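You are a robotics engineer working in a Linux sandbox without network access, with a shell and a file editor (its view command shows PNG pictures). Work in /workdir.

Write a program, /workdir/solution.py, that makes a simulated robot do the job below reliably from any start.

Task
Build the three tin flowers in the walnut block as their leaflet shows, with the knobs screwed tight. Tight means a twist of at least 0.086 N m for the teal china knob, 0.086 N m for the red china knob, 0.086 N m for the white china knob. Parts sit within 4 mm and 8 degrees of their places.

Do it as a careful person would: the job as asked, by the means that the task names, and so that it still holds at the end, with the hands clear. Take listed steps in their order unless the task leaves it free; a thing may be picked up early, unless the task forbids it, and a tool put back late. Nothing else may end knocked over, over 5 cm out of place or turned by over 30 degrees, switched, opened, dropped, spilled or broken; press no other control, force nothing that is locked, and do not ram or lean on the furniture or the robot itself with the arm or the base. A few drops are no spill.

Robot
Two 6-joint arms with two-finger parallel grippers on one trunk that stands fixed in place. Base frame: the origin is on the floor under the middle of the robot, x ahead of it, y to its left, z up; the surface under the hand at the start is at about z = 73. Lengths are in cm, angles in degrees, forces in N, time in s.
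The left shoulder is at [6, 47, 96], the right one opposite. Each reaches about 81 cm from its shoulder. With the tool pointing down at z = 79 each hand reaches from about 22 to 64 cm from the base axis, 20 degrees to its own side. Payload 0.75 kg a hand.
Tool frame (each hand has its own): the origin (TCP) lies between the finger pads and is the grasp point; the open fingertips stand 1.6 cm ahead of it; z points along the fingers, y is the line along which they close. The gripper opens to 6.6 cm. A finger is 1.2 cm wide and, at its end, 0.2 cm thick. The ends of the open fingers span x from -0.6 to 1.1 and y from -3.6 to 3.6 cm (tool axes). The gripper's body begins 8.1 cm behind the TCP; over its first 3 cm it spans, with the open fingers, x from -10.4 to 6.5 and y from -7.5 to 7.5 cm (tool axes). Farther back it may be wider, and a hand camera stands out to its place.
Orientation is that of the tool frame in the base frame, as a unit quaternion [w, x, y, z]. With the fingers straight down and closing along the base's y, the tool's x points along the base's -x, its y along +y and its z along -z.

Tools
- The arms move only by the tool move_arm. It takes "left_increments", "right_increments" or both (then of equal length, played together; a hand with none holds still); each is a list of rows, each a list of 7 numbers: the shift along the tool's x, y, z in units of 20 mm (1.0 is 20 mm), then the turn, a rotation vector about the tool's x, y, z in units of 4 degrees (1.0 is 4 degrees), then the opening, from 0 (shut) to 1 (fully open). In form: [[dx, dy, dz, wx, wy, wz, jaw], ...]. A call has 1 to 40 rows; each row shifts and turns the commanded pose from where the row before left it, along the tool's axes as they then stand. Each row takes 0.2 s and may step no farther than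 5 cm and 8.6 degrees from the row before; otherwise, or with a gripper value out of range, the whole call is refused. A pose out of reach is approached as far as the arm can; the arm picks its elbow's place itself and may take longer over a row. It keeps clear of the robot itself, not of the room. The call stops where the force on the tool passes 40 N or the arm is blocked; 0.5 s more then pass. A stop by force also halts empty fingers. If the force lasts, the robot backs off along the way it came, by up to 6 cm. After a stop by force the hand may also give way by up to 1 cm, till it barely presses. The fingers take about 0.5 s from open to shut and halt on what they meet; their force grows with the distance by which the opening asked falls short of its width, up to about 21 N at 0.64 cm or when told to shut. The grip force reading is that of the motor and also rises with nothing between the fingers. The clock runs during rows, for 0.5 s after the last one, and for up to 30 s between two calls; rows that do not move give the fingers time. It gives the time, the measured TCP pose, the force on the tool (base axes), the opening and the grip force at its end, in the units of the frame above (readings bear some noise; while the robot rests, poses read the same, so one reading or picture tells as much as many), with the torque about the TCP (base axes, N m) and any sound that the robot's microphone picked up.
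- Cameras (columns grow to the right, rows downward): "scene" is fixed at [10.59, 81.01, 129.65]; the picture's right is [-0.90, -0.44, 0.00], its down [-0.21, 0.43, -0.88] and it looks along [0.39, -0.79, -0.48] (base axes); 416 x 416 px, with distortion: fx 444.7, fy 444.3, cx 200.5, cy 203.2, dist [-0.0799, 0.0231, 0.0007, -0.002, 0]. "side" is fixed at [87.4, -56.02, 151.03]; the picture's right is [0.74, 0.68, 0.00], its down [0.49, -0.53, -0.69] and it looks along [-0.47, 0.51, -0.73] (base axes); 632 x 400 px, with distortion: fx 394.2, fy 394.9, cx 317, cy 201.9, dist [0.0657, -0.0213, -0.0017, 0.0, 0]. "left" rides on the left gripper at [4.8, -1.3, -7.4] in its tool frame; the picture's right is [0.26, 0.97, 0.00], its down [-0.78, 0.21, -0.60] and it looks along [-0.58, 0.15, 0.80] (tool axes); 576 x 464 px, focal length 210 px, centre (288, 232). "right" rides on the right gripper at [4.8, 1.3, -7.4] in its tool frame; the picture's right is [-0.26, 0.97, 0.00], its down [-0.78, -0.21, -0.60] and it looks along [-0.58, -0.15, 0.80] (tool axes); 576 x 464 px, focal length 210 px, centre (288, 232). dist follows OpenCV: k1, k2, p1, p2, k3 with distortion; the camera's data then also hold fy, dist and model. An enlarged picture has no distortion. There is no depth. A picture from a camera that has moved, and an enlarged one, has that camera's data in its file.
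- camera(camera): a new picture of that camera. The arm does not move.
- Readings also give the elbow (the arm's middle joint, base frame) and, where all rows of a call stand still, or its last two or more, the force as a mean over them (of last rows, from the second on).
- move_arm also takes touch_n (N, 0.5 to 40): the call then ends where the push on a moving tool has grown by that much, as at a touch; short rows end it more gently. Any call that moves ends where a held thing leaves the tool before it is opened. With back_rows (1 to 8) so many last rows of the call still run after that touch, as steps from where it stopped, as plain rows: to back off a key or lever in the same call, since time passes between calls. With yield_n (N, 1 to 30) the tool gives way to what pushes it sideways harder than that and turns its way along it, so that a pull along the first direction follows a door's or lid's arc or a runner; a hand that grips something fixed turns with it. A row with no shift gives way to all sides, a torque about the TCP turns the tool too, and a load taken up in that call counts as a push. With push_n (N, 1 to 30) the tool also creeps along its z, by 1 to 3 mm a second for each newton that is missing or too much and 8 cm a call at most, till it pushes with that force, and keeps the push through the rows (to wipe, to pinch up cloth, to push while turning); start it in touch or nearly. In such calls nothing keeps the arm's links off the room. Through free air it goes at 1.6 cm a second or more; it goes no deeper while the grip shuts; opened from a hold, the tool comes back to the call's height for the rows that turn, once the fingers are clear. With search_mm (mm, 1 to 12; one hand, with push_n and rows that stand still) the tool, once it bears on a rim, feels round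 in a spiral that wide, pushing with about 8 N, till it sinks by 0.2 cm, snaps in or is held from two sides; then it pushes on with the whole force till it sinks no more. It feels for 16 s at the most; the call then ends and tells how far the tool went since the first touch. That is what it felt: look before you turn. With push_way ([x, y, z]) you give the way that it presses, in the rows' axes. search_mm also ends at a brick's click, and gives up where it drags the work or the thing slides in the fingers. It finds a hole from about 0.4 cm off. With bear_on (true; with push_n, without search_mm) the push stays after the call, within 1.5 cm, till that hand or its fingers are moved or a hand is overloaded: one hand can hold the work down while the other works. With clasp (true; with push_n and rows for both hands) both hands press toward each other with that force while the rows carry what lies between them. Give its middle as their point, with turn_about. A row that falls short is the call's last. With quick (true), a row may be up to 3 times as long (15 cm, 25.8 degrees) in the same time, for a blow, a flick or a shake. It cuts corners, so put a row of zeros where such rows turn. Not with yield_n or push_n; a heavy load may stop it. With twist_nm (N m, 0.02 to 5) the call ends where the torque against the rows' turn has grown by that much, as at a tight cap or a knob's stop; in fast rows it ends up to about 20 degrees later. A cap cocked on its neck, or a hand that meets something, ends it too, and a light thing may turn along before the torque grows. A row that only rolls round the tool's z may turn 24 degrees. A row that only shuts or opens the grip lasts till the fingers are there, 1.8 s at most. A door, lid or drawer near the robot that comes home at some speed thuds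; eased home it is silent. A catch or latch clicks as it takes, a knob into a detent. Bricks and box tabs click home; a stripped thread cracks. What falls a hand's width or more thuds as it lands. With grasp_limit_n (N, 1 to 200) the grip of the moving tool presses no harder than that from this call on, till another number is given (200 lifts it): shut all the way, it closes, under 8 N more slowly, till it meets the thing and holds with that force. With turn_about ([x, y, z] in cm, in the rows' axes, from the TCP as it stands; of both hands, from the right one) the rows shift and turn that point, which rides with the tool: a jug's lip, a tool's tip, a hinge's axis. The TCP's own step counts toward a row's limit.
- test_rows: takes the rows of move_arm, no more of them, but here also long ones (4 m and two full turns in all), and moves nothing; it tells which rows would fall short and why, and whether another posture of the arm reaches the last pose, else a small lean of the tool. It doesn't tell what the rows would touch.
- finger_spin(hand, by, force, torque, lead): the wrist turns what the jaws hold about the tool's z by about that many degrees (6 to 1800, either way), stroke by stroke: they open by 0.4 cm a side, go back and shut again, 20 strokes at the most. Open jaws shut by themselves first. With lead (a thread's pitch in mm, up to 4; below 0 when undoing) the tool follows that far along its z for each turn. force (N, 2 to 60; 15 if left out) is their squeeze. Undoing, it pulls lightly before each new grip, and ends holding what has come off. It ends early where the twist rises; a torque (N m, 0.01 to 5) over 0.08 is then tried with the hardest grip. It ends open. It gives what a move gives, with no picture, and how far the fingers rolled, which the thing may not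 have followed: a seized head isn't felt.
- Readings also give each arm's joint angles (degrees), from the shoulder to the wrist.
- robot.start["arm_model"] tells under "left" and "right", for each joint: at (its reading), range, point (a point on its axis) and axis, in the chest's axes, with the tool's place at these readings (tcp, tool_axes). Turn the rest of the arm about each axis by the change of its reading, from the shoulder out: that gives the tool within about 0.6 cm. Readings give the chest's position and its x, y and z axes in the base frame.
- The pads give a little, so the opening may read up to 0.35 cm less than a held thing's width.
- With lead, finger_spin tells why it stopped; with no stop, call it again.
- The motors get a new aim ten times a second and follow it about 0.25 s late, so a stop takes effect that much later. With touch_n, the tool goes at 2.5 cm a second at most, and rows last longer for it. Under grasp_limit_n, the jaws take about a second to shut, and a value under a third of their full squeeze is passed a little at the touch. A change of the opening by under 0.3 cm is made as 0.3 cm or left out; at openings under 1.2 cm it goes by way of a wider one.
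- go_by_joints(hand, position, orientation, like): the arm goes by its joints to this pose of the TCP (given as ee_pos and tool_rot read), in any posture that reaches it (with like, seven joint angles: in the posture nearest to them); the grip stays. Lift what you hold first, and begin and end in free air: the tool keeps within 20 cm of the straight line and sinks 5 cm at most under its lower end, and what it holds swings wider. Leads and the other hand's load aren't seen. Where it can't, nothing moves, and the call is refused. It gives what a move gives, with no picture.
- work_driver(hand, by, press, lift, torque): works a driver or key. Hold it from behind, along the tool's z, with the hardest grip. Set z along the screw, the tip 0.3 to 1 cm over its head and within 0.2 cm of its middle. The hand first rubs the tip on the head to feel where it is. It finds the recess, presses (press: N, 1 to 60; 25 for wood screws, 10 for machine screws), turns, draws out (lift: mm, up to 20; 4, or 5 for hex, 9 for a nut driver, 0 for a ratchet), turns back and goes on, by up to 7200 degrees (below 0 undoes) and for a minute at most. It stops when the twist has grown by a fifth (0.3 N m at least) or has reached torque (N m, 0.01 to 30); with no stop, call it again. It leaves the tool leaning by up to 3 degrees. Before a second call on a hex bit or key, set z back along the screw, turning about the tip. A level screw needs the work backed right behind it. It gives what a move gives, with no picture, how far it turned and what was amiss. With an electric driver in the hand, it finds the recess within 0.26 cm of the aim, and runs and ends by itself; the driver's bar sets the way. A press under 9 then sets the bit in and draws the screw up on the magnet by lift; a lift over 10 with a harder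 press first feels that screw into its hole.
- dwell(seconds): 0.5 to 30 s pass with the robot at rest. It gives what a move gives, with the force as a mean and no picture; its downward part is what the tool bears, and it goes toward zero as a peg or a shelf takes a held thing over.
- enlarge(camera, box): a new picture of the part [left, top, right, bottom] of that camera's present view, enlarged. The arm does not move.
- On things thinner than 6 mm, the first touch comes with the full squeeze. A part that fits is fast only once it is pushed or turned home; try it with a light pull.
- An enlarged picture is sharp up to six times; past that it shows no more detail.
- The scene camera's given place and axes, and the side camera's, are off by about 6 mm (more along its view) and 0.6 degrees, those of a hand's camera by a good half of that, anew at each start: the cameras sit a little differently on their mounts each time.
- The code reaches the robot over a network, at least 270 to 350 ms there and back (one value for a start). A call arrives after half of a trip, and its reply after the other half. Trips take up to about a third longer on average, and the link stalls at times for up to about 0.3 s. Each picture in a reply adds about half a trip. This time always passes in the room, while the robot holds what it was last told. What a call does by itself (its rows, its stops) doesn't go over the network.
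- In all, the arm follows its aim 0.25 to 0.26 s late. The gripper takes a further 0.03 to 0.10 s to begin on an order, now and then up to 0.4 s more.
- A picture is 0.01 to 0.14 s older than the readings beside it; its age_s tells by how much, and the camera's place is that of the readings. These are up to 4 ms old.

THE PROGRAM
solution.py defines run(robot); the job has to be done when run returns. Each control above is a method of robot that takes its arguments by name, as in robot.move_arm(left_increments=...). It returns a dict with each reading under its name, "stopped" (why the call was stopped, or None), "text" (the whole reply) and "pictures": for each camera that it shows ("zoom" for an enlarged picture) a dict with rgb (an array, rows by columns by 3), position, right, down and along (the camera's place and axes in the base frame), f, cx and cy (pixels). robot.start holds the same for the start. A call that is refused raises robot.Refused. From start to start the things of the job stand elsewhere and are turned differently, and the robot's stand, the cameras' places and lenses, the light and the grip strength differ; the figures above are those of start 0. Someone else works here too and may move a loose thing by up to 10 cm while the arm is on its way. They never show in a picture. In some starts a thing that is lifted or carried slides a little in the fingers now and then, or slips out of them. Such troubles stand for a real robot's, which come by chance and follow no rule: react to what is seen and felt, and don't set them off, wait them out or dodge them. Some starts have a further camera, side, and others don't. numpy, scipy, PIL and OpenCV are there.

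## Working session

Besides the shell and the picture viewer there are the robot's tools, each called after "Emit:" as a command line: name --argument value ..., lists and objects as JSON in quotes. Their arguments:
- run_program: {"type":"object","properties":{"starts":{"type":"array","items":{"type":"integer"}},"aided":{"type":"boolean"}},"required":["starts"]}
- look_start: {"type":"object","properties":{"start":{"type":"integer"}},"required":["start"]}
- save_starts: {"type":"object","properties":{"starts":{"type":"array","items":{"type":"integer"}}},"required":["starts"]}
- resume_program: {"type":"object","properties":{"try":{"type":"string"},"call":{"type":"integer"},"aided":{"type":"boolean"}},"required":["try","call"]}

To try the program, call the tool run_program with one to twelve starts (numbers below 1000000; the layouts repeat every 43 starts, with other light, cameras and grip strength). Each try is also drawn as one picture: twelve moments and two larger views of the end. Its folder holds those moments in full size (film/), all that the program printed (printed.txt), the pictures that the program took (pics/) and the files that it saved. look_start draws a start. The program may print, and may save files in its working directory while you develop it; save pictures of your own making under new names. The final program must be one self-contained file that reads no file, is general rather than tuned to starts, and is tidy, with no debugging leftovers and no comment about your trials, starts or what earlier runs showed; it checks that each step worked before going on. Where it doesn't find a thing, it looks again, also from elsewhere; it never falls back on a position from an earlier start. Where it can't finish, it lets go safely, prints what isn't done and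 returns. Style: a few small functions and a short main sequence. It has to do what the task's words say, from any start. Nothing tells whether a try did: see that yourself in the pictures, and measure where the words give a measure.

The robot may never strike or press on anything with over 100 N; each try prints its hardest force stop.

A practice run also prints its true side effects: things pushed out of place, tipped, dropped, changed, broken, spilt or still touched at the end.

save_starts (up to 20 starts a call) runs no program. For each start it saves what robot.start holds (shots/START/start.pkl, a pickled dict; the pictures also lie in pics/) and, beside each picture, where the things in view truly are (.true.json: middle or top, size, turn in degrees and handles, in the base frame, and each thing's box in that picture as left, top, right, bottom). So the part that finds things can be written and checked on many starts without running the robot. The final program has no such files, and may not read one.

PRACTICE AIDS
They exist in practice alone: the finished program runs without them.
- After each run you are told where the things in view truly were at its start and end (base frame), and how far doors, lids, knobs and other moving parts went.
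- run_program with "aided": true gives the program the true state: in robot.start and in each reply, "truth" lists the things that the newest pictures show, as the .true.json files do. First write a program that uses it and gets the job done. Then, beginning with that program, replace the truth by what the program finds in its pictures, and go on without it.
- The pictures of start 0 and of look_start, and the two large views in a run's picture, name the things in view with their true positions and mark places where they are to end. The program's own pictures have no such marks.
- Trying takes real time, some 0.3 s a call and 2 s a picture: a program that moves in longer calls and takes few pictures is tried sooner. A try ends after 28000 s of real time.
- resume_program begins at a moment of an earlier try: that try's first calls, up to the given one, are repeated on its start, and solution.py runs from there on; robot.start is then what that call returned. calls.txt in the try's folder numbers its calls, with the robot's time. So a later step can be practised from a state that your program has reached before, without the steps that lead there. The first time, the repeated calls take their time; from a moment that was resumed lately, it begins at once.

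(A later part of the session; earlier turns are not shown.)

```bash
cd /workdir; cat src/f_fit.py src/g_find.py
```

```text
# ---------------------------------------------------------------- fitting a shape to the edges in pictures

CHANCE = np.random.default_rng(0).standard_normal((500, 6)) * np.linspace(0, 1.6, 500)[:, None]
share_of = itemgetter(1)


def edges_near(view, shape, pose, reach, others):
    """A shape's edge points, their cross directions, and how far along these, and how clearly, the picture has edges."""
    eye = view.pose[:3, 3]
    points, tangents = shape.edges(apply(inverse(pose), eye))
    points, tangents = apply(pose, points), tangents @ pose[:3, :3].T
    pixel = max((apply(pose, shape.middle) - eye) @ view.pose[:3, 2], 3) / view.focal
    across = np.cross(tangents, unit(points - eye))
    sizes = length(across) * view.takes_in(view.project(points))
    keep = share_out(sizes, max(sizes.sum() / 250, pixel * 30, 1))[0]
    for other, place in fingers_at(view.tool, view.width - 0.1) + list(others):
        keep = keep[~other.hides(apply(inverse(place), eye), apply(inverse(place), points[keep]))]
    points, across = points[keep], unit(across[keep])
    steps = np.arange(-int(reach / pixel) - 6, int(reach / pixel) + 7)
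    pixels = view.project(points)
    way = (view.project(points + across * pixel) - pixels)[:, None]
    lines, aside = pixels[:, None] + way * steps[:, None], way[..., ::-1] * [1, -1]
    left, middle, right = (sample(tones_of(view), lines + aside * side) for side in (-1.5, 0, 1.5))
    slope = length(np.gradient(left + middle + right, axis=1)) / 3
    before, after = np.roll(slope, 1, 1), np.roll(slope, -1, 1)
    clear = slope ** 2 / (slope ** 2 + length(right - left) ** 2 / 4 + 0.015 ** 2)
    clear *= (slope > before) & (slope >= after) & view.takes_in(lines) & (np.abs(steps) < steps[-1] - 1)
    places = (steps + 0.5 * (before - after) / np.minimum(before - 2 * slope + after, -1e-6)) * pixel
    best = np.argsort(np.abs(steps) * 0.3 / steps[-1] - clear, 1)[:, :6]
    return (points, across, np.take_along_axis(places, best, 1), np.take_along_axis(clear, best, 1),
            np.full(len(points), 0.02 + 0.7 * pixel))


def fit(shape, pose, views, spread, axes=None, others=()):
    """Move a pose till the shape's edges lie on those in the views; gives it, and the share of edges that were found.

    Spread is how far off it may be: along, then about, the given axes (else those of the base, at its middle)."""
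    axes, spread = frame(apply(pose, shape.middle)) if axes is None else axes, np.array(spread, float)
    total, fitted = np.zeros(6), pose
    reach = 2.5 * (spread[:3].max() + np.radians(spread[3:].max()) * shape.height / 2) + 0.1
    for scale in (1, 0.5, 0.2, 0, 0):
        points, across, places, clear, noise = (np.concatenate(group) for group in zip(
            *(edges_near(view, shape, fitted, max(reach * scale, 0.15), others) for view in views)))
        if len(points) < 12:
            return pose, 0.0
        turning = np.radians(np.cross(points - axes[:3, 3], across))
        slopes = np.hstack([across @ axes[:3, :3], turning @ axes[:3, :3]]) * spread
        blur = noise + 0.25 * scale * length(slopes)

        def agreement(changes, width):
            misses = (places - (changes @ slopes.T)[..., None]).astype(np.float32)
            return clear / (1 + (misses / width[:, None]) ** 2) ** 2

        trials = CHANCE * scale if scale else CHANCE[:1]
        scores = agreement(trials, blur * 1.5).max(2).mean(1) - 0.002 * np.sum((trials + total) ** 2, 1)
        change = trials[scores.argmax()]
        for width in np.linspace(blur * 1.5, (blur + noise) * 0.75, 8):
            shares = agreement(change, width) ** 2
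            weighted = slopes.T * shares.max(1) ** 0.5 / (2 * width) ** 2
            aims = np.sum(shares * places, 1) / (shares.sum(1) + 1e-9)
            change = np.linalg.solve(weighted @ slopes + np.eye(6), weighted @ aims - total)
        total += change
        fitted = axes @ frame(total[:3] * spread[:3], turn(total[3:] * spread[3:])) @ inverse(axes) @ pose
    return fitted, agreement(change, noise * 2).max(1).mean()


def best_fit(shape, poses, views, spread, axes=None, others=()):
    """The best of the fits that start from these poses, and from where the best of them ended."""
    fits = [fit(shape, pose, views, spread, axes, others) for pose in poses]
    fits.append(fit(shape, max(fits, key=share_of)[0], views, spread, axes, others))
    return max(fits, key=share_of)


# ---------------------------------------------------------------- finding things

CELL = 0.4
GROUND = grid(np.arange(-19.8, 36, CELL), np.arange(-60, 48, CELL), [0])[:, :, 0]
AROUND = lathe([(3, -1), (1.5, 2)], np.arange(0, 360, 45)).reshape(-1, 3)


def floor(points):
    """The height of the mat or the table under these points."""
    return np.where((np.abs(points[..., 0]) < MAT_SIDES[0]) & (np.abs(points[..., 1]) < MAT_SIDES[1]), 0, TABLE_Z)


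def skin_of(solids):
    return np.concatenate([apply(pose, shape.skin) for shape, pose in solids])


def room(spots, solids):
    """How far these spots are from the nearest of these solids, seen from above (10 at most)."""
    return np.minimum(cKDTree(skin_of(solids)[:, :2]).query(spots[..., :2], distance_upper_bound=10)[0], 10)


def evidence(views, paint, points):
    """How far the views agree that these points are inside a thing of this paint (1) or in free air (-1)."""
    total, weight = np.zeros(points.shape[:-1]), np.full(points.shape[:-1], 2.0)
    outline = grid(*np.c_[points.reshape(-1, 3).min(0), points.reshape(-1, 3).max(0)]).reshape(-1, 3)
    for view in views:
        corners = view.project(outline)
        if np.all(corners.max(0) > 0) and np.all(corners.min(0) < view.size):
            column, row = np.moveaxis(np.clip(view.project(points) + 1.5, 0, view.size + 1).astype(int), -1, 0)
            votes = np.pad(view.votes(paint), 1)[row, column] * view.focal / length(points - view.pose[:3, 3])
            total, weight = total + votes, weight + np.abs(votes)
    return total / weight


def look_up(volume, corner, points):
    cells = np.clip(np.round((points - corner) / CELL).astype(int), 0, np.array(volume.shape) - 1)
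    return volume[cells[..., 0], cells[..., 1], cells[..., 2]]


def find_leaflet(views):
    """The pose of the leaflet's stand, from the patch of table that it hides beyond the mat."""
    hidden = evidence(views, "any", GROUND[:, :, None] + UP * TABLE_Z)
    inside = np.array([(0.6, y, 0) for y in range(-20, 21)] + [(x, y, 0) for x in range(1, 6) for y in (-20.3, 20.3)])
    outside = np.where(inside[:, :1] < 1, inside * [-1, 1, 1], inside * [1, 1.08, 1])
    spots, best = grid(np.arange(17, 33, CELL), np.arange(-15, 15, CELL), [TABLE_Z]).reshape(-1, 1, 3), []
    for rotation in map(yawed, range(-30, 31)):
        inner, outer = (look_up(hidden, GROUND[0, 0], spots + points @ rotation.T).mean(1) for points in (inside, outside))
        best.append((np.max(inner - outer), frame(spots[np.argmax(inner - outer), 0], rotation)))
    return max(best, key=lambda trial: trial[0])[1]


def painted(views, paint, spots):
    """The evidence of a paint just over these spots of the ground."""
    return np.max([evidence(views, paint, spots + UP * (floor(spots)[..., None] + z)) for z in (0.3, 0.9, 1.5)], 0)


def peak(strength):
    """The spot where a map of the ground is strongest; None if it is weak everywhere."""
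    smooth = ndimage.gaussian_filter(strength, 0.7 / CELL) * (strength > 0.15)
    spot = GROUND.reshape(-1, 3)[smooth.argmax()]
    return spot + UP * (floor(spot) + 1) if smooth.max() > 0.15 else None


def peaks(strength):
    found = []
    while len(found) < 20 and (spot := peak(strength)) is not None:
        found.append(spot)
        strength = strength * (length(GROUND - spot) > 4)
    return found


def best_views(views, points, count=3):
    """Views that show these points large, and from different sides."""
    rays = np.array([points.mean(0) - view.pose[:3, 3] for view in views])
    merits = np.array([view.shows(view.project(points)).mean() ** 3 * view.focal for view in views]) / length(rays)
    merits, chosen = merits * np.clip(-unit(rays)[:, 2] * 4 - 1.8, 0.1, 1), []
    while len(chosen) < count and merits.max() > 0.3:
        chosen.append(views[merits.argmax()])
        merits = merits * np.clip(length(unit(rays) - unit(rays[merits.argmax()])) / 0.7, 0, 1)
    return chosen


def misfit_map(view, paint, spot, others):
    """For each pixel, how badly a point of a thing of this paint near this spot would lie there."""
    votes, pixel = view.votes(paint), length(spot - view.pose[:3, 3]) / view.focal
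    misfit = 0
    for weight, mask in ((0.4, (votes > 0) > view.cover(others)), (0.6, votes > -1)):
        mask = cv2.morphologyEx(mask.astype(np.uint8), cv2.MORPH_CLOSE, np.ones((int(0.2 / pixel) | 1,) * 2))
        distance = cv2.distanceTransform(1 - mask, cv2.DIST_L2, 3) - cv2.distanceTransform(mask, cv2.DIST_L2, 3)
        misfit = misfit + weight * np.sqrt(np.clip(distance * pixel + 0.1, 0.03, 2))
    return misfit


def guess(shape, tilts, spots, views, maps):
    """The pose, on the ground near these spots and within these tilts, that keeps a shape inside its outlines best."""
    chance, count = np.random.default_rng(0), 1500
    trials = np.c_[chance.choice(spots[:, :2], count), chance.uniform([0, tilts[0], 0], [360, tilts[1], 360], (count, 3))]
    for size in np.geomspace(0.7, 0.04, 16):
        rotations = euler("ZYZ", *trials.T[2:])
        points = (shape.corners - shape.middle) @ np.swapaxes(rotations, 1, 2) + (trials[:, :3] * [1, 1, 0])[:, None]
        lifts = (floor(points) - points[..., 2]).max(1)
        points[..., 2] += lifts[:, None]
        best = np.argsort(sum(sample(misfit, view.project(points)).mean(1) for view, misfit in zip(views, maps)))[:20]
        pose = frame([*trials[best[0], :2], lifts[best[0]]], rotations[best[0]]) @ frame(-shape.middle)
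        steps = size * np.r_[0.7, 0.7, np.full(3, 70 / shape.radius)]
        trials = np.r_[trials[best], np.repeat(trials[best], 10, 0) + steps * chance.standard_normal((200, 5))]
        trials[:, 3] = trials[:, 3].clip(*tilts)
    return pose


def explained(views, paint, shape, pose, others):
    """The area of its paint that a solid covers in the views, less that of the bare ground."""
    areas = []
    for view in views:
        ray = apply(inverse(view.pose) @ pose, shape.middle)
        covered = view.cover([(shape, pose)]) > view.cover(others)
        areas.append(np.sum(view.votes(paint) * covered) * ray[2] ** 3 / length(ray) / view.focal ** 2)
    return np.mean(areas)


def fit_lying(shape, pose, views, others, slack=0.15):
    """Fit a thing that lies on the ground, from more than one turn about its own axis."""
    angle, flat = min(6, 20 / shape.radius), abs(pose[2, 2]) > 0.999
    spread = [slack, slack, *((0.02, 0.3, 0.3) if flat else (0.1, angle, angle)), angle]
    spins = (0, 180 / shape.fold) if shape.fold > 4 else (0,)
    return best_fit(shape, pose @ frame(rotation=yawed(spins)), views, spread, others=others)


def identify(views, paint, shapes, spots, spot, others):
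    """Which of these shapes lies at a spot, and how; None if none does."""
    maps, trials = [misfit_map(view, paint, spot, others) for view in views], []
    for shape in dict.fromkeys(shapes):
        near = spots[length((spots - spot)[:, :2]) < shape.radius]
        for tilts in shape.rests:
            pose = guess(shape, tilts, near, views, maps)
            trials.append((explained(views, paint, shape, pose, others) * (0.93 if np.ptp(tilts) else 1), shape, pose))
    best, merit = None, 0
    for area, shape, pose in sorted(trials, key=lambda trial: -trial[0]):
        if area > max(merit / 0.8, 0.7 * max(trial[0] for trial in trials)):
            pose, share = fit_lying(shape, pose, views, others)
            if area * share > merit and share > 0.3:
                best, merit = (shape, pose), area * share
    return best


def locate(views, paint, shapes, region, others):
    """Explain what the views show of a paint, in a region of the ground, by these shapes."""
    strength = painted(views, paint, GROUND).clip(0) * region
    spots, found, shapes = GROUND[strength > 0.15], [], list(shapes)
    for _ in range(len(shapes) + 3):
        spot = peak(strength)
        if spot is None or not shapes:
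            break
        seen_in = best_views(views, spot + AROUND)
        solid = seen_in and identify(seen_in, paint, shapes, spots, spot, [
            other for other in others + found if room(spot, [other]) < 8])
        if solid:
            found.append(solid)
            shapes.remove(solid[0])
        strength[room(GROUND, [solid]) < 0.7 if solid else length(GROUND - spot * [1, 1, 0]) < 2.5] = 0
    return found


def countersink_down(views, shape, pose):
    """A lying spindle's pose, turned end for end if need be: the countersink at its foot catches the light."""
    def gleam(end):
        low = heading_of(-end[2, :3]) + np.linspace(-45, 45, 19)
        arcs = apply(end, lathe([(radius, 0) for radius in (0.34, 0.36, 0.38, 0.4, 0.54)], low))
        facing = [view for view in views if unit(end[:3, 3] - view.pose[:3, 3]) @ end[:3, 2] > 0.15]
        tones = [sample(tones_of(view), view.project(arcs)).mean((1, 2)) for view in facing]
        note("   gleam", [tone[:-1].max() - tone[-1] for tone in tones])
        return sum(tone[:-1].max() - tone[-1] - 0.04 for tone in tones)

    return max(pose, pose @ frame(UP * shape.height, turn([180, 0, 0])), key=gleam)


def plate_in_front(views, block):
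    """The block's pose, turned so that the brass plate is on its -y face."""
    def brass(pose):
        patch = apply(pose, grid(np.linspace(-3, 3, 13), [-3.8], [2.3, 2.65, 3.0]).reshape(-1, 3))
        facing = [view for view in views if unit(patch.mean(0) - view.pose[:3, 3]) @ pose[:3, 1] > 0.2]
        return evidence(facing, "brass", patch).mean()

    return max(block, block @ frame(rotation=yawed(180)), key=brass)
```

```bash
cd /workdir; cat src/h_plan.py src/i_survey.py
```

```text
# ---------------------------------------------------------------- keeping clear of things

def hand_points():
    """Points over the hand, denser toward the tips; the way that each goes as the jaws open, and its safety margin."""
    counts = 170, 170, 280
    points = np.concatenate([spread_out(shape.skin, count, 4.7 - shape.skin[:, 2])
                             for shape, count in zip((*FINGERS, GRIPPER), counts)])
    opens = np.repeat([[0, 0.5, 0], [0, -0.5, 0], [0, 0, 0]], counts, 0)
    return points, opens, np.repeat([0.16, 0.16, 0.45], counts) - 0.07 * points[:, 2]


HAND, OPENS, MARGINS = hand_points()
DECK_EDGE = 18.5, 84  # x and z, in the robot's frame, of the top front edge of what the arms stand on


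def hand_at(tools, opening):
    return apply(tools, HAND + np.multiply.outer(opening, OPENS))


def gaps(points, tree, most):
    """How far these points are from the obstacles and from the ground, which may be brushed."""
    return np.minimum(tree.query(points, distance_upper_bound=most)[0], points[..., 2] - floor(points) + 0.45)


def clearance(arm, joints, opening, tree, most=3):
    """The least gap that hand and forearm leave to the obstacles and to the robot's deck, at each of these joint readings."""
    tools, elbows = arm.tool(joints), apply(arm.base, arm.elbow(joints + arm.offsets))
    forearm = np.linspace(apply(tools, [0, 0, -arm.hand]), elbows, 9)[1:6]
    deck = length((hand_at(arm.forward(joints), opening)[..., ::2] - DECK_EDGE).clip(0)).min(-1) - 0.5
    return np.min([(gaps(hand_at(tools, opening), tree, most) - MARGINS).min(-1), gaps(forearm, tree, 8).min(0) - 4.5, deck], 0)


def squeeze(gap, ample):
    """A cost that grows from 0 to 1 as a gap shrinks from ample to nothing, and is infinite beyond that."""
    return np.where(gap > 0, (1 - np.minimum(gap / ample, 1)) ** 2, np.inf)


def effort(arm, way, opening, tree):
    """How awkward it is to take the tool up to each pose of a way, for many ways at once; infinite where it can't."""
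    lean = 180 - tilt_of(way[0])
    worst, costs = np.where(lean < 55, 0.0, np.inf), []
    for tools in way:
        left = np.isfinite(worst)
        joints, openings = arm.solve(tools[left]), np.broadcast_to(opening, left.shape)[left]
        cost = 1.5 * squeeze(arm.slack(joints), 12) + 2 * squeeze(joints[:, 2] - arm.LIMITS[0, 2], 23)
        for mishap in arm.mishaps:
            cost += 1.2 * (length(apply(tools[left], np.eye(3) * 6) - apply(mishap, np.eye(3) * 6)).max(-1) < 4)
        able = np.isfinite(cost)
        cost[able] += 4 * squeeze(clearance(arm, joints[able], openings[able], tree), 0.9)
        worst[left] = np.maximum(worst[left], cost)
        costs.append(worst + (lean / 35) ** 2)
    return np.array(costs)


def cheapest(options):
    """From pairs of a choice and an array of costs: the choice and the index of the least cost."""
    choice, costs = min(options, key=lambda option: option[1].min())
    if np.isinf(costs.min()):
        raise Trouble("no arm gets there without touching something")
    return choice, np.unravel_index(costs.argmin(), costs.shape)


def within_reach(arm, pose):
    """This pose, drawn toward the shoulder as far as it takes to reach it."""
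    inward = unit((apply(arm.base, arm.shoulder) - pose[:3, 3]) * [1, 1, 0])
    poses = shifted(pose, np.arange(0, 20, 0.25)[:, None] * inward)
    return poses[np.argmax(arm.solve(poses)[:, 2] > arm.LIMITS[0, 2] - 2)]


def route(arm, goal, opening, tree):
    """Joint readings that lead up, across and down to a goal, as low as the obstacles allow."""
    def gap(path):
        least = clearance(arm, path, opening, tree, 4)
        if arm.part:
            least = np.minimum(least, gaps(apply(arm.tool(path) @ arm.load, arm.part.shape.corners), tree, 4).min(-1))
        return least

    def stairs(pose, rise):
        path = arm.solve(np.r_[[pose], between(pose, within_reach(arm, shifted(pose, UP * rise)), 1.5)])
        spare = gap(path)
        return path, spare.min() - min(spare[0], 1) + 0.4

    rises, trials = (0, 3, 6, 10, 15, 21), []
    ups, downs = ({rise: stairs(pose, rise) for rise in rises} for pose in (arm.pose, goal))
    for first, last in sorted(((first, last) for first in rises for last in rises), key=sum):
        (up, spare_up), (down, spare_down) = ups[first], downs[last]
        across = arm.sweep(up[-1], down[-1])
        spare = min(spare_up, spare_down, gap(np.linspace(up[-1], down[-1], 3 * len(across))).min() - 1.5)
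        legs = [up[1::2], [up[-1]] * 2] * bool(first) + [across] + [[down[-1]] * 2, down[::2][::-1]] * bool(last)
        trials.append((spare, np.concatenate(legs)))
        if spare > 0:
            break
    return max(trials, key=lambda trial: trial[0])[1]


# ---------------------------------------------------------------- choosing a grasp

PAD = np.array([0.27, 0, 1.2])  # the point between the pads that is brought to a part's axis
LEANS, HEADINGS = np.arange(-180, 180, 7.5), np.arange(0, 360, 15)
SPINS = frame(rotation=yawed(HEADINGS))
# Where each part may be gripped: the height on its axis, its thickness there, and how unwillingly.
HOLDS = {SLEEVE: [(1.75, 1.6, 0)], TIN: [(1.0, 5.7, 0)], PINION: [(1.05, 1.6, 0), (0.3, 2.75, 8)], KNOB: [(1.35, 2.6, 0)],
         SHORT_SPINDLE: [(2.4, 1.85, 0)], LONG_SPINDLE: [(5.6, 1.85, 0), (4.0, 1.85, 0.3)],
         SHORT_STEM: [(5.3, 0.6, 0)], MIDDLE_STEM: [(6.3, 0.6, 0), (8.5, 0.6, 1)], TALL_STEM: [(7.5, 0.6, 0), (11.5, 0.6, 1.5)]}
ROUND = KNOB, SHORT_SPINDLE, LONG_SPINDLE  # these sit right at any turn


def symmetry(shape):
    """From how many of the headings a part is gripped alike."""
    return 12 if shape in ROUND else shape.fold


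@lru_cache(None)
def grasps_of(shape):
    """Tool poses in a part's frame by hold, lean and heading; the openings for them, and how unwillingly each is used."""
    height, thickness, cost = np.array(HOLDS[shape]).T[..., None, None]
    grasps = frame(height[..., None] * UP, pointing(HEADINGS, LEANS[:, None])) @ frame(-PAD)
    sector = grasps[:, :, :len(HEADINGS) // symmetry(shape)]
    hands = np.concatenate([hand_at(backed(sector, back), thickness + 1) for back in range(4)], -2)
    wings = np.r_[shape.skin[length(shape.skin[:, :2]) > max(thickness.max() / 2 + 0.2, 1.2)], [UP * 99]]
    body, wings = (cKDTree(skin).query(hands, distance_upper_bound=1.2)[0].min(-1) for skin in (shape.skin, wings))
    cost = cost + 4 * squeeze(body - 0.2, 0.28) + 3 * squeeze(wings, 1.1)
    return grasps, np.clip(thickness + 1.2, 2.6, 6.6), np.tile(cost, symmetry(shape))


def off_ground(tools, opening):
    """These tool poses, raised a little where the fingertips would touch the ground."""
    hand = hand_at(tools, opening)
    return shifted(tools, UP * np.clip(0.15 - (hand[..., 2] - floor(hand)).min(-1, keepdims=True), 0, 0.35))


def backed(tools, distance):
    return tools @ frame(-UP * distance)


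def handling(arm, tools, opening, tree):
    """The effort of taking a part up, or of setting it down, with the tool at these poses."""
    clear = off_ground(tools, opening)
    way = [clear, backed(clear, 1.5), backed(clear, 4), shifted(clear, UP * 3)]
    return effort(arm, way, opening, tree)[-1] + 12 * tools[..., 2, 1] ** 2 + 4 * (clear - tools)[..., 2, 3]


def stand_off(tools):
    """A pose over these from which the camera sees both the part in the hand and the place under it."""
    ahead = -unit(tools[..., :3, 0] * [1, 1, 0]) * (3.2 + 8 * tools[..., 2:3, 0])
    return shifted(tools, UP * 3.5 + ahead)


def release_heights(part):
    """Heights over its seat at which a part may be let go."""
    return np.linspace(max(part.entry - 1.2, 0), 0, int(part.entry / 1.5) + 1)


def mounting(arm, part, tools, opening, tree):
    """The effort of leading a part to its seat, where the tool has these poses, for each height of letting go."""
    heights = release_heights(part)
    way = [shifted(tools, UP * part.entry), stand_off(shifted(tools, UP * part.entry))]
    costs = effort(arm, way + [shifted(tools, UP * height) for height in heights], opening, tree)[2:]
    if part.base.shape is BLOCK:
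        costs += 4 * (tools[..., 2, 0] > 0.2)  # leaning back, the camera does not see a stem's foot
    return (costs.T + heights * (0.6 if part.shape in ROUND else 1.5 if part.shape is SLEEVE else 2.5)).T


def untidiness(shape, tilts):
    """How unwillingly a part is set down at these tilts."""
    falls = (LYING in shape.rests) & (np.abs(tilts) != 90)
    return np.where(tilts == 0, 0, 6 + np.abs(tilts) / 15 + 6 * falls)


def resting(shape, load, spot):
    """Poses of a held part on the ground at a spot, by its tilt between the pads (LEANS) and its turn (HEADINGS)."""
    axis = unit(load[1, :3] * [1, 1, 0])
    poses = SPINS @ frame(rotation=np.array([[turn(axis * tilt)] for tilt in LEANS])) @ frame(-shape.middle)
    return shifted(poses, spot + UP * (0.05 - apply(poses, shape.corners)[..., 2].min(-1, keepdims=True)))


# ---------------------------------------------------------------- the job

# From the leaflet: the hole along the block, the stem, the leaves' turn, the spindle, and the tin's and knob's paints.
FLOWERS = {"short": (7.2, SHORT_STEM, 30, None, "brass", "white"),
           "middle": (-7.2, MIDDLE_STEM, 25, SHORT_SPINDLE, "copper", "teal"),
           "tall": (0, TALL_STEM, -20, LONG_SPINDLE, "silver", "red")}
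RACK_SLOTS = [frame([12, y, 0], yawed(-90)) for y in (18, 24.5, 31)]
THREAD = 0.6  # how far a knob goes down from where its thread catches
LEADS = {"short": 14, "middle": 5.5, "tall": 6}  # how far screwing turns the parts under a knob; they are set so much ahead


class Part:
    """A thing of the job: where it is, and its seat in the frame of its base, the block or a stem."""

    def __init__(self, name, shape, paint, base=None, place=(0, 0, 0), yaw=0, lead=0):
        self.name, self.shape, self.paint, self.base = name, shape, paint, base
        self.seat, self.lead = frame(place, yawed(yaw + lead)), lead
        self.pose, self.mounted, self.done = None, False, False

    @property
    def goal(self):
        return self.base.pose @ self.seat

    @property
    def entry(self):
        """How high over its seat it first meets its base."""
        return self.base.shape.height - self.seat[2, 3]

    @property
    def solid(self):
        return self.shape, self.pose


def list_parts(block):
    """The parts in the leaflet's order: stems, sleeves, spindles, tins, pinions, knobs."""
    flowers = []
    for name, (hole, stem_shape, leaves, spindle, tin, knob) in FLOWERS.items():
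        stem, bloom = Part(f"{name} stem", stem_shape, "brass", block, (hole, 0, 1.6)), 5.4 + (spindle.height if spindle else 0)
        flowers.append([stem, Part(f"{name} flower's leaf sleeve", SLEEVE, "green", stem, UP * 3.2, leaves, LEADS[name]),
                        spindle and Part(f"{name} flower's spindle", spindle, "green", stem, UP * 5.4),
                        Part(f"{tin} tin", TIN, tin, stem, UP * bloom, 0, LEADS[name]),
                        Part(f"{name} flower's pinion", PINION, "dark", stem, UP * (bloom + 0.2), 10, LEADS[name]),
                        Part(f"{knob} knob", KNOB, knob, stem, UP * (bloom + 1.4 + THREAD))])
    return [part for step in zip(*flowers) for part in step if part]


class Job:
    """The arms, and what is known of the things on the table."""

    def __init__(self, robot):
        self.robot, self.arms = robot, [Arm(robot, "left"), Arm(robot, "right")]
        self.block = Part("block", BLOCK, "walnut")
        self.parts, self.fixtures, self.reserved, self.surveys = list_parts(self.block), [], [], 0

    def solids(self, *but):
        """All things whose place is known, but for these and for what the hands hold."""
        left_out = [*but, *(arm.part for arm in self.arms)]
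        return [part.solid for part in (self.block, *self.parts) if part.pose is not None and part not in left_out]

    def obstacles(self, *but):
        return cKDTree(skin_of(self.solids(*but) + self.fixtures + [(MAT_RIM, frame())]))

    def near(self, point, *but):
        """The things that may hide something at this point."""
        return [solid for solid in self.solids(*but) if room(point, [solid]) < 8]

    def update(self, base, pose):
        """Take note of a new pose of the block or a stem, and of all that is mounted on it."""
        for part in self.parts:
            if part.base is base and part.mounted:
                self.update(part, pose @ inverse(base.pose) @ part.pose)
        base.pose = pose


# ---------------------------------------------------------------- moving about

# For the left arm, in the robot's frame: x, y, z, heading and lean.
LOOKOUTS = [(30, 15, 104, 0, 0), (44, 8, 98, -10, 20), (34, 16, 98, -50, -15), (42, 14, 101, -45, 8),
            (38, 26, 98, -90, 12), (40, 32, 103, -150, -5), (55, 39, 99, -126, 23), (57, 45, 103, -110, -2),
            (36, 46, 99, -56, 23), (30, 36, 98, -20, -5), (46, 24, 99, 10, 12), (55, 27, 99, 67, 3),
            (44, 36, 103, 60, -5)]
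PARKED = 26, 42, 104, 0, 0


def joints_at(arm, x, y, z, heading, lean):
    return arm.backward(frame([x, arm.sign * y, z], pointing(arm.sign * heading, lean)))


def visit(arm, joints):
    """Go straight by the joints, high over everything."""
    arm.follow(arm.sweep(arm.joints, joints))


def park(job, arms):
    for arm in arms:
        if not arm.parked:
            arm.follow(route(arm, arm.tool(joints_at(arm, *PARKED)), arm.width, job.obstacles()))
            arm.parked = True


def travel(job, arm, goal, opening=None):
    """Take a hand over everything to a pose, with the other arm out of the way."""
    park(job, [other for other in job.arms if other is not arm])
    arm.parked = False
    if opening:
        arm.jaw = min(opening / 6.6, 1)
    arm.follow(route(arm, goal, max(arm.width, arm.jaw * 6.6), job.obstacles()))


# ---------------------------------------------------------------- looking over the table

def look_around(job):
    """Pictures from all lookouts, which lie a little differently each time."""
    views, shift = [], np.array([-1.5, 2, 0, 9, 0]) * (0, 1, -0.6)[job.surveys % 3]
    job.surveys += 1
    for arm in job.arms:
        for lookout in LOOKOUTS:
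            visit(arm, joints_at(arm, *(lookout + shift)))
            views.append(snap(arm))
        visit(arm, joints_at(arm, *PARKED))
        arm.parked = True
    return views


def look_closer(job, views, spots):
    """Enlarged pictures of these spots, each from the lookouts that showed it best."""
    choices, closer = [best_views(views, spot + AROUND) for spot in spots], []
    for arm in job.arms:
        for view in views:
            mine = [spot for spot, chosen in zip(spots, choices) if view in chosen and view.arm is arm]
            if mine:
                visit(arm, view.joints)
                closer += [zoom(arm, spot + AROUND, 1.5) for spot in mine]
        visit(arm, joints_at(arm, *PARKED))
    return closer


def look_at(job, shape, pose, count):
    """Enlarged pictures of where a solid should be, from so many different sides."""
    aimed = frame(apply(pose, shape.middle), pointing(HEADINGS, np.array([[-10], [5], [20]])))
    tools, tree, views = aimed @ frame([[[[5.6, 0, -7]]], [[[8, 0, -10.5]]]]), job.obstacles(), []
    costs = {arm: effort(arm, [tools], 6.6, tree)[0] + np.reshape([0, 0.5], (2, 1, 1)) for arm in job.arms}
    for _ in range(count):
        arm, index = cheapest((arm, cost + arm.parked) for arm, cost in costs.items())
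        travel(job, arm, tools[index], 6.6)
        views.append(zoom(arm, apply(pose, shape.corners), 2.5))
        for cost in costs.values():
            cost += 5 * np.clip(1 - np.abs(wrap(HEADINGS - HEADINGS[index[2]])) / 100, 0, 1)
    return views


def free_ground(job):
    """Mask of the ground that nothing known stands on."""
    return (room(GROUND, job.fixtures + job.solids()) > 0.7) & (GROUND[..., 0] < 30)


def find_block(job, views):
    found = locate(views, "walnut", [BLOCK], room(GROUND, job.fixtures) > 0.7, [])
    if not found:
        raise Trouble("the block is not in sight")
    job.update(job.block, plate_in_front(views, found[0][1]))


def find_racked(job, views, stems):
    """Give each of these stems the pose in the rack, if any, at which the views show it."""
    heights = np.arange(3.5, 17, 0.25)
    for slot in RACK_SLOTS:
        rod = evidence(views, "brass", apply(slot, np.outer(heights, UP))) > 0
        for stem in stems:
            if np.mean(rod == (heights < stem.shape.height)) > 0.87:
                seen_in = best_views(views, apply(slot, stem.shape.corners))
                pose, share = fit(stem.shape, slot, seen_in, [0.1, 0.1, 0.02, 0.5, 0.5, 2], others=job.fixtures[:1])
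                stem.pose = pose if share > 0.3 else stem.pose


def find_loose(job, views, parts):
    """Give each of these parts the pose, if any, at which the views show it lying about."""
    for paint in ("green", "copper", "brass", "silver", "red", "teal", "white", "dark"):
        wanted = [part for part in parts if part.paint == paint and part.pose is None]
        if wanted:
            for shape, pose in locate(views, paint, [part.shape for part in wanted], free_ground(job), job.solids()):
                next(part for part in wanted if part.shape is shape and part.pose is None).pose = pose


def examine(job, part):
    """Look at a part that does not stand upright from all round, to tell just how it lies; False if it is not there."""
    views, supposed = look_at(job, *part.solid, 3), part.pose
    region = length((GROUND - apply(supposed, part.shape.middle))[..., :2]) < part.shape.radius + 3
    found = locate(views, part.paint, [part.shape], region, job.solids(part))
    if found:
        part.pose = found[0][1]
        if part.shape in (SHORT_SPINDLE, LONG_SPINDLE) and tilt_of(part.pose) > 45:
            part.pose = countersink_down(views, *part.solid)
    note("examine", part.name, bool(found), tilt_of(part.pose), off(supposed, part.pose), views=views, fits=[part.solid])
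    return bool(found)


def survey(job):
    """Look over the whole table, and find the block and all that is not mounted yet."""
    if job.fixtures:
        park(job, job.arms)
    views, loose = look_around(job), [part for part in job.parts if not part.mounted]
    if not job.fixtures:
        for arm in job.arms:
            arm.cast = mat_colour([view.rgb for view in views if view.arm is arm])
        calibrate(job.arms, views)
        job.fixtures = [(FIXTURES, frame()), (LEAFLET, find_leaflet(views))]
    for part in loose:
        part.pose = None
    find_block(job, views)
    find_racked(job, views, [part for part in loose if part.base is job.block])
    views += look_closer(job, views, peaks(painted(views, "any", GROUND).clip(0) * free_ground(job)))
    find_loose(job, views, loose)
    note("surveyed", survey_views=views, job=job)
    for part in loose:
        if part.pose is not None and tilt_of(part.pose) > 5:
            examine(job, part)
```

```bash
cd /workdir; cat src/k_skills.py
```

```text
# ---------------------------------------------------------------- measuring at close range

def measure_load(arm, view, spread):
    """Correct the pose of the held part in the hand, also if it has swung, spun or slid between the pads."""
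    shape, pads, before = arm.part.shape, arm.pose @ frame(PAD), arm.pose @ arm.load
    swings = pads @ frame(rotation=euler("Y", np.arange(-60, 61, 10))) @ inverse(pads)
    slides = frame(np.outer(np.arange(-3, 1.1, 0.5), UP)) if shape.height > 3 else SPINS[[1, 2, -1, -2]]
    pose, share = fit(shape, before, [view], spread, pads)
    for _ in range(2):
        if share < 0.68:
            wider = best_fit(shape, [*swings @ pose, *pose @ slides], [view], [0.3, 0.1, 0.3, 3, 5, 8], pads)[0]
            wider = fit(shape, wider, [view], spread, pads)
            pose, share = wider if share_of(wider) > share + 0.06 else (pose, share)
    note("   held", arm.part.name, share, off(before, pose), views=[view], fits=[(shape, pose)])
    if share < 0.58:
        raise Trouble(f"the {arm.part.name} does not lie in the hand as it should")
    arm.load = inverse(arm.pose) @ pose


def measure_base(job, base, view, slack, load=()):
    """Correct the pose of the block or of a stem, which may be off by about this slack."""
    if base is job.block:
        starts, spread, others = [base.pose], [slack, slack, 0.01, 0.01, 0.01, 5 * slack], job.solids(base)
    else:
        starts, spread, others = [base.pose, base.goal], [slack, slack, 0.01, 0.2, 0.2, 0.01], job.near(base.goal[:3, 3], base)
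    pose, share = best_fit(base.shape, starts, [view], spread, others=[*others, *load])
    if share < 0.65:
        starts = shifted(starts[-1], grid(*[np.array([-2.5, 0, 2.5]) * slack] * 2, [0]).reshape(-1, 3))
        pose, share = best_fit(base.shape, [pose, *starts], [view], spread, others=[*others, *load])
    note("   base", base.name, share, off(base.pose, pose), views=[view], fits=[(base.shape, pose)])
    if share < 0.47:
        raise Trouble(f"the {base.name} is not where it should be")
    job.update(base, pose)


def inspect(job, part, views):
    """Measure how a part sits on its base; it counts as mounted only if the views show it there."""
    others = job.near(part.goal[:3, 3], part)
    if part.base is job.block:
        spread, starts = [0.07, 0.07, 0.2, 0.3, 0.3, 0.01], [part.goal]
    else:
        spread, starts = [0.07, 0.07, 0.15, 1, 1, 7], part.goal @ SPINS[:len(SPINS) // symmetry(part.shape)]
    if part.shape is KNOB:
        starts = np.r_[starts, shifted(starts, -UP * THREAD)]
    pose, share = best_fit(part.shape, starts, views, spread, others=others)
    part.mounted = share > 0.55
    if part.mounted:
        job.update(part, pose)
    note("   sits", part.name, share, part.mounted and misfit(part), views=views, fits=[(part.shape, pose)])
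    return part.mounted


def misfit(part):
    """How high a mounted part is over its seat, and by what angle it is turned from it."""
    error = inverse(part.goal) @ part.pose
    return error[2, 3], 0 if part.shape in ROUND else wrap(heading_of(error[:3, 0]), 360 / part.shape.fold)


def check_seat(job, arm, part):
    """Inspect a part from where the hand is, and from elsewhere if it does not show."""
    if not inspect(job, part, [zoom(arm, apply(part.goal, part.shape.corners), 1.5)]):
        if not inspect(job, part, look_at(job, part.shape, part.goal, 2)):
            raise Trouble(f"the {part.name} is not on its seat")


# ---------------------------------------------------------------- taking up and setting down

def close_on(arm, tool, thickness):
    """From a little way back, bring the open fingers to a pose and shut them on something this thick."""
    arm.line(backed(tool, 1.5))
    arm.line(tool, 1)
    arm.settle(tool, PAD)
    note("   at", apply(arm.pose, PAD) - apply(tool, PAD))
    arm.grip(0)
    arm.grip(0)
    note("   width", arm.width)
    if not -0.6 < arm.width - thickness < 0.3:
        raise Trouble("the fingers did not close on the part as they should")


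def let_go(arm, opening):
    """Open the fingers and draw them back."""
    arm.part = None
    arm.grip(opening)
    arm.line(within_reach(arm, backed(arm.pose, 4)))


def pick(job, arm, part, index):
    """Take a loose part up with one of its grasps."""
    grasps, openings, _ = grasps_of(part.shape)
    opening, tool = openings[index[0], 0, 0], part.pose @ grasps[index]
    note("pick", part.name, arm.side, part.pose[:3, 3], "tilt", tilt_of(part.pose), "lean", LEANS[index[1]], "az", HEADINGS[index[2]])
    travel(job, arm, backed(off_ground(tool, opening), 4), opening)
    views, others = [zoom(arm, apply(part.pose, part.shape.corners), 1.2)], job.near(part.pose[:3, 3], part) + job.fixtures[:1]
    pose, share = fit_lying(part.shape, part.pose, views, others, 0.25)
    note("   seen", share, off(part.pose, pose), views=views, fits=[(part.shape, pose)])
    if share < 0.45:
        raise Trouble(f"the {part.name} is not where it was")
    part.pose = pose
    tools = pose @ SPINS @ grasps[index]
    tool = off_ground(max(tools, key=lambda other: np.sum(other[:3, :3] * tool[:3, :3])), opening)
    close_on(arm, tool, HOLDS[part.shape][index[0]][1])
    arm.part, arm.load, arm.opening = part, inverse(arm.pose) @ pose, opening
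    arm.line(shifted(arm.pose, UP * 3), 1)
    measure_load(arm, zoom(arm, apply(arm.pose @ arm.load, part.shape.corners), 0.8), [0.15, 0.1, 0.1, 1.5, 2, 5])
    rise = (arm.pose @ arm.load - pose)[2, 3]
    if rise < 1.8 and tilt_of(pose) < 5:
        arm.line(shifted(arm.pose, UP * -rise), 1, free=False)
        let_go(arm, opening)
        raise Trouble(f"the {part.name} slides in the fingers")


def free_spot(job, part, arms):
    """A spot with room around it, well away from the table's edges, and handy for these arms."""
    spots = GROUND[::3, ::3].reshape(-1, 3)
    inland = (TABLE_SIDES - np.c_[spots[:, :2], -spots[:, :2]]).min(1) > 5.5 + part.shape.height
    spots = spots[inland & (room(spots, [(MAT_RIM, frame())]) > 4) & (spots[:, 0] < 14) & (spots[:, 1] > -46)]
    space = room(spots, job.solids(part) + job.fixtures + job.reserved)
    costs = (7.5 - space).clip(0) ** 2 / 3 + 0.03 * length(spots - part.pose[:3, 3])
    for arm in arms:
        costs += (np.abs(length((spots - apply(arm.base, arm.shoulder))[:, :2]) - 43) - 7).clip(0) ** 2 / 60
    return spots[costs.argmin()] + UP * floor(spots[costs.argmin()])


def set_down(job, arm, spot):
    """Put the held part down at a spot: upright if the arm can, else so that it will be easier to take up."""
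    part, poses = arm.part, resting(arm.part.shape, arm.load, spot)
    tools = poses @ inverse(arm.load)
    outward = poses[..., :3, 2] @ unit((spot - apply(arm.base, arm.shoulder)) * [1, 1, 0])
    costs = handling(arm, tools, arm.opening, job.obstacles()) + untidiness(part.shape, LEANS[:, None]) + 2 * outward
    turning = np.abs(arm.solve(tools)[..., 5] - arm.joints[5]) / 400
    index = cheapest([(arm, costs + turning)])[1]
    note("set down", part.name, spot, LEANS[index[0]], costs[index])
    tool = off_ground(tools[index], arm.opening)
    travel(job, arm, shifted(tool, UP * 2))
    arm.line(shifted(tool, UP * -0.1), 0.5, free=False)
    part.pose = arm.pose @ arm.load
    part.pose = frame([*part.pose[:2, 3], poses[index][2, 3] - 0.05], poses[index][:3, :3])
    let_go(arm, arm.opening)
    return LEANS[index[0]] == 0


def picking(job, part):
    """For each arm, the cost of taking a part up with each of its grasps."""
    grasps, openings, costs = grasps_of(part.shape)
    tree = job.obstacles(part)
    return {arm: handling(arm, part.pose @ grasps, openings, tree) + costs for arm in job.arms}


def staging(job, part, arm, spot):
    """For each grasp, the cost of setting a part down at a spot."""
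    grasps, openings, _ = grasps_of(part.shape)
    costs = handling(arm, frame(spot) @ grasps, openings, job.obstacles(part)).min(2, keepdims=True)
    return np.min([np.roll(costs, round(tilt / 7.5), 1) + untidiness(part.shape, tilt) for tilt in LEANS], 0)


def shift_part(job, part, options):
    """Move a part by the cheapest of these options: an arm and a spot, with the cost of each grasp."""
    (arm, spot), index = cheapest(options)
    pick(job, arm, part, index)
    if not set_down(job, arm, spot) and not examine(job, part):
        raise Trouble(f"the {part.name} is not where it was set down")


# ---------------------------------------------------------------- bringing the block within reach

FINGERTIP = np.array([0.63, 0, 1.67])
PRESS = 1.1  # how far below the block's top the fingertips are aimed, so that they bear on it
# Tool poses in the block's frame, with the fingertips at the mouths of two neighbouring holes.
PINCHES = frame(grid([-3.6, 3.6], [0], [3.8]), pointing(np.array([[-90], [90]]), np.array([30, 40]))) @ frame(-FINGERTIP)


def working_place(job):
    """A place for the block, across the near side of the mat, where each stem lies straight under one of the hands."""
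    x, y, _ = np.mean([apply(arm.base, arm.shoulder) for arm in job.arms], 0)
    yaw = 90 * np.sign(job.block.pose[1, 0] + 1e-9)
    return frame([max(x + 26, 5.7 - MAT_SIDES[0]), y - 3, 0], yawed(yaw))


def in_the_way(job, place):
    """A part that lies where the block is to pass or to stand; None if there is none."""
    for part in job.parts:
        if part.pose is not None and not part.mounted:
            corners = apply(part.pose, part.shape.corners)
            if room(corners, job.reserved).min() < 1.5 or room(corners, [(BLOCK, place)]).min() < 3:
                return part


def pinch_holes(arm, tool):
    """Press the fingertips into two holes of the block and shut them; True if they have a hold."""
    arm.line(shifted(tool, UP * 0.8))
    arm.settle(shifted(tool, UP * 0.8), FINGERTIP)
    arm.line(shifted(tool, UP * -PRESS), 0.3, free=False)
    arm.grip(0)
    note("   pinch", arm.width, apply(arm.pose, FINGERTIP) - apply(tool, FINGERTIP))
    return 5 < arm.width < 6.3


def slide_block(job, arm, pinch, place):
    """Slide the pinched block toward a place, a little at a time, for as long as the fingertips stay in its holes."""
    poses, seated = between(job.block.pose, place, 0.8, 2), apply(arm.pose, FINGERTIP)[2]
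    for stretch in np.array_split(poses, len(poses) // 3 + 1):
        try:
            arm.follow(arm.solve(shifted(stretch @ pinch, UP * -PRESS)), free=False)
        except Trouble:
            note("   slipped")
            return
        reached = arm.pose @ inverse(pinch)
        job.update(job.block, frame(reached[:3, 3] * [1, 1, 0], yawed(heading_of(reached[:3, 0]))))
        note("   dragged", off(stretch[-1], reached), arm.width, apply(arm.pose, FINGERTIP)[2] - seated)
        if apply(arm.pose, FINGERTIP)[2] > seated + 0.25 or arm.width < 5:
            return


def drag_block(job, place):
    """Pinch the block by two of its holes, and slide it as far toward a place as one arm can."""
    start, path, tree = job.block.pose, between(job.block.pose, place, 2, 6), job.obstacles(job.block)
    way = [backed(start @ PINCHES, 4), start @ PINCHES] + [pose @ PINCHES for pose in path]
    short = np.linspace(20, 0, len(path)).reshape(-1, 1, 1, 1)
    arm, (last, *index) = cheapest((arm, effort(arm, way, 6.6, tree)[2:] + short) for arm in job.arms)
    pinch = PINCHES[tuple(index)]
    note("drag", arm.side, last, len(path), index)
    travel(job, arm, shifted(start @ pinch, UP * 4), 6.6)
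    measure_base(job, job.block, zoom(arm, [apply(start @ pinch, FINGERTIP)], 7), 0.3)
    if pinch_holes(arm, job.block.pose @ pinch):
        slide_block(job, arm, pinch, path[last])
    arm.grip(6.6)
    arm.line(within_reach(arm, shifted(arm.pose, UP * 7)))
    measure_base(job, job.block, snap(arm), 0.5)
    if length(apply(job.block.pose, BLOCK.corners) - apply(start, BLOCK.corners)).max() < 1.5:
        arm.mishaps += [start @ pinch] * 2


def bring_block(job):
    place = working_place(job)
    for _ in range(30):
        if length(apply(job.block.pose, BLOCK.corners) - apply(place, BLOCK.corners)).max() < 2.2:
            job.reserved = []
            return
        job.reserved = [(BLOCK, pose) for pose in (job.block.pose, *between(job.block.pose, place, 3, 10))]
        part = in_the_way(job, place)
        if part is None:
            drag_block(job, place)
            continue
        spots = {arm: free_spot(job, part, [arm]) for arm in job.arms}
        shift_part(job, part, [((arm, spots[arm]), costs + staging(job, part, arm, spots[arm]))
                               for arm, costs in picking(job, part).items()])
    raise Trouble("the block does not get to its place")


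# ---------------------------------------------------------------- mounting a part

def by_symmetry(shape, costs):
    """The least of the costs of all grasps that hold a part alike."""
    return np.tile(costs.reshape(*costs.shape[:2], symmetry(shape), -1).min(2), symmetry(shape))


def ways_to_fetch(job, part, mounts):
    """Options for a loose part, with each grasp's cost: an arm, and a spot to set it down at first, or None."""
    grasps, openings, unwilling = grasps_of(part.shape)
    picks, tree = picking(job, part), job.obstacles(part)
    options = [((arm, None), picks[arm] + mounts[arm]) for arm in job.arms]
    if min(costs.min() for _, costs in options) > 2.5:
        for arm in job.arms:
            for taker in job.arms:
                if np.isfinite(picks[arm].min() + mounts[taker].min()):
                    spot = free_spot(job, part, [arm, taker])
                    onward = (handling(taker, frame(spot) @ grasps, openings, tree) + unwilling + mounts[taker]).min()
                    options.append(((arm, spot), picks[arm] + staging(job, part, arm, spot) + onward + 1.5))
    note("fetch", part.name, [(arm.side, spot is None, costs.min()) for (arm, spot), costs in options], [m.min() for m in mounts.values()])
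    return options


def fetch(job, part):
    """Get a part, or a like one, into a hand that can mount it, by way of a free spot if it must be gripped anew."""
    grasps, openings, _ = grasps_of(part.shape)
    tree = job.obstacles(part)
    mounts = {arm: by_symmetry(part.shape, mounting(arm, part, part.goal @ grasps, openings, tree).min(0)) for arm in job.arms}
    for _ in range(5):
        ways = {other: ways_to_fetch(job, other, mounts) for other in job.parts
                if (other.shape, other.paint) == (part.shape, part.paint) and other.pose is not None and not other.mounted}
        if not ways:
            raise Trouble(f"the {part.name} is not in sight")
        best = min(ways, key=lambda other: min(costs.min() for _, costs in ways[other]))
        part.pose, best.pose = best.pose, part.pose
        (arm, spot), index = cheapest(ways[best])
        if spot is None:
            pick(job, arm, part, index)
            return arm
        shift_part(job, part, ways[best])
    raise Trouble(f"the {part.name} cannot be brought into a good grasp")


def choose_seat(job, arm):
    """Of the turns at which the held part sits right, the handiest: its seat so turned, and the height of letting go."""
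    part = arm.part
    spins = SPINS if part.shape in ROUND else SPINS[::len(SPINS) // part.shape.fold]
    tools = part.goal @ spins @ inverse(arm.load)
    costs = mounting(arm, part, tools, arm.opening, job.obstacles())
    level, spin = cheapest([(arm, costs + np.abs(arm.solve(tools)[:, 5] - arm.joints[5]) / 600)])[1]
    note("   seat", costs[level, spin], "release", release_heights(part)[level], "heading", heading_of(-tools[spin, :3, 0]))
    return part.seat @ spins[spin], release_heights(part)[level]


def over_seat(arm, seat, height):
    """The tool pose at which the held part is at a height over its seat."""
    return arm.part.base.pose @ seat @ frame(UP * height) @ inverse(arm.load)


def line_up(job, arm):
    """With the held part standing off its base, measure where both truly are; True if the part is upright."""
    part, held = arm.part, arm.pose @ arm.load
    view = zoom(arm, np.r_[apply(held, part.shape.corners), apply(part.goal, [[0, 0, 0], [0, 0, part.entry]])], 1.2)
    measure_load(arm, view, [0.1, 0.05, 0.05, 1, 1.5, 3])
    held = arm.pose @ arm.load
    measure_base(job, part.base, view, 0.15, [(part.shape, held)])
    return tilt_of(held) < 7


def lifts_flower(job, arm):
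    """Lift the held knob a little; True if the flower rises with it, as it does once the thread has caught."""
    pressed = arm.pose
    arm.line(shifted(pressed, UP * 1.2))
    rise = (arm.pose - pressed)[2, 3]
    tin = next(part for part in job.parts if part.base is arm.part.base and part.shape is TIN)
    views, others = [zoom(arm, apply(tin.pose, TIN.corners), 2)], [(KNOB, arm.pose @ arm.load)]
    stayed, risen = (fit(TIN, shifted(tin.pose, UP * z), views, [0.15, 0.15, 0.15, 2, 2, 4], others=others) for z in (0, rise))
    note("   lifts?", rise, stayed[1], risen[1], off(tin.pose, stayed[0]), off(tin.pose, risen[0]), views=views, fits=[(TIN, max(stayed, risen, key=share_of)[0])])
    return max(stayed, risen, key=share_of)[0][2, 3] > tin.pose[2, 3] + rise / 2


def press_on(arm, tool):
    """Press the held part lightly on past a tool pose, at which it meets its base; True if it goes on."""
    foot = arm.load[:3, 3]
    arm.line(shifted(tool, UP * 1.5))
    arm.line(shifted(tool, UP * 0.5))
    arm.settle(shifted(tool, UP * 0.5), foot)
    note("   above", apply(arm.pose, foot) - apply(tool, foot))
    for depth in (0.8, 1.2):
        arm.line(shifted(tool, UP * -depth), 0.3, free=False)
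        sunk = (apply(tool, foot) - apply(arm.pose, foot))[2]
        note("   engage", apply(arm.pose, foot) - apply(tool, foot), arm.reply[arm.side + "_force"], arm.width)
        if sunk > min(0.62 * depth, 0.75 * arm.part.entry):
            return True
        if sunk < 0.25:
            break
    return False


def lead_down(arm, seat, height):
    """Lead the held part down to a height over its seat; True if the hand got there without being held back."""
    tool = over_seat(arm, seat, height - 0.1)
    arm.line(tool, 0.6, free=False)
    lag = apply(arm.pose, arm.load[:3, 3]) - apply(tool, arm.load[:3, 3])
    note("   home", lag, arm.reply[arm.side + "_force"], arm.width, arm.joints)
    return length(lag[:2]) < 0.6 and lag[2] < 1.1


def engage(job, arm, seat, height):
    """Bring the held part onto its base and down to a height over its seat; if it does not go, lift it off."""
    part, tool = arm.part, over_seat(arm, seat, arm.part.entry)
    went_on = press_on(arm, tool)
    if not went_on and part.shape is KNOB:
        went_on = lifts_flower(job, arm)
    if went_on and (lead_down(arm, seat, height) or part.base is not job.block):
        return True
    arm.mishaps.append(tool)
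    arm.line(shifted(tool, UP * 2), 1)
    return False


def leave(job, arm):
    """Let go of the held part at its seat, and check that it is there."""
    part = arm.part
    part.pose, part.mounted = part.goal, True
    let_go(arm, arm.opening)
    check_seat(job, arm, part)


def mount(job, arm):
    """Lead the held part into its hole or over its stem."""
    for _ in range(7):
        seat, height = choose_seat(job, arm)
        travel(job, arm, stand_off(over_seat(arm, seat, arm.part.entry)))
        if line_up(job, arm) and engage(job, arm, seat, height):
            return leave(job, arm)
    raise Trouble(f"the {arm.part.name} does not go on")


def adjust(job, part):
    """Grip a mounted part again, if an arm can, to turn it right and press it home."""
    grasps, openings, unwilling = grasps_of(part.shape)
    tools, tree = part.pose @ grasps, job.obstacles(part)
    way = [tools, backed(tools, 1.5), backed(tools, 4)]
    options = [(arm, effort(arm, way, openings, tree)[-1] + unwilling) for arm in job.arms]
    note("adjust", part.name, [costs.min() for _, costs in options])
    if min(costs.min() for _, costs in options) < 9:
        arm, index = cheapest(options)
        arm.opening = openings[index[0], 0, 0]
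        travel(job, arm, backed(tools[index], 4), arm.opening)
        check_seat(job, arm, part)
        pose = max(part.pose @ SPINS, key=lambda spun: np.trace((spun @ grasps[index])[:3, :3].T @ tools[index][:3, :3]))
        close_on(arm, pose @ grasps[index], HOLDS[part.shape][index[0]][1])
        arm.part, arm.load = part, inverse(arm.pose) @ part.pose
        spin = heading_of((inverse(part.goal) @ part.pose)[:3, 0]) - misfit(part)[1]
        lead_down(arm, part.seat @ frame(rotation=yawed(spin)), 0)
        leave(job, arm)


def add_part(job, part):
    if not part.mounted:
        mount(job, fetch(job, part))
    for _ in range(2):
        height, angle = misfit(part)
        if height > 0.35 or abs(angle) > 3:
            adjust(job, part)
```

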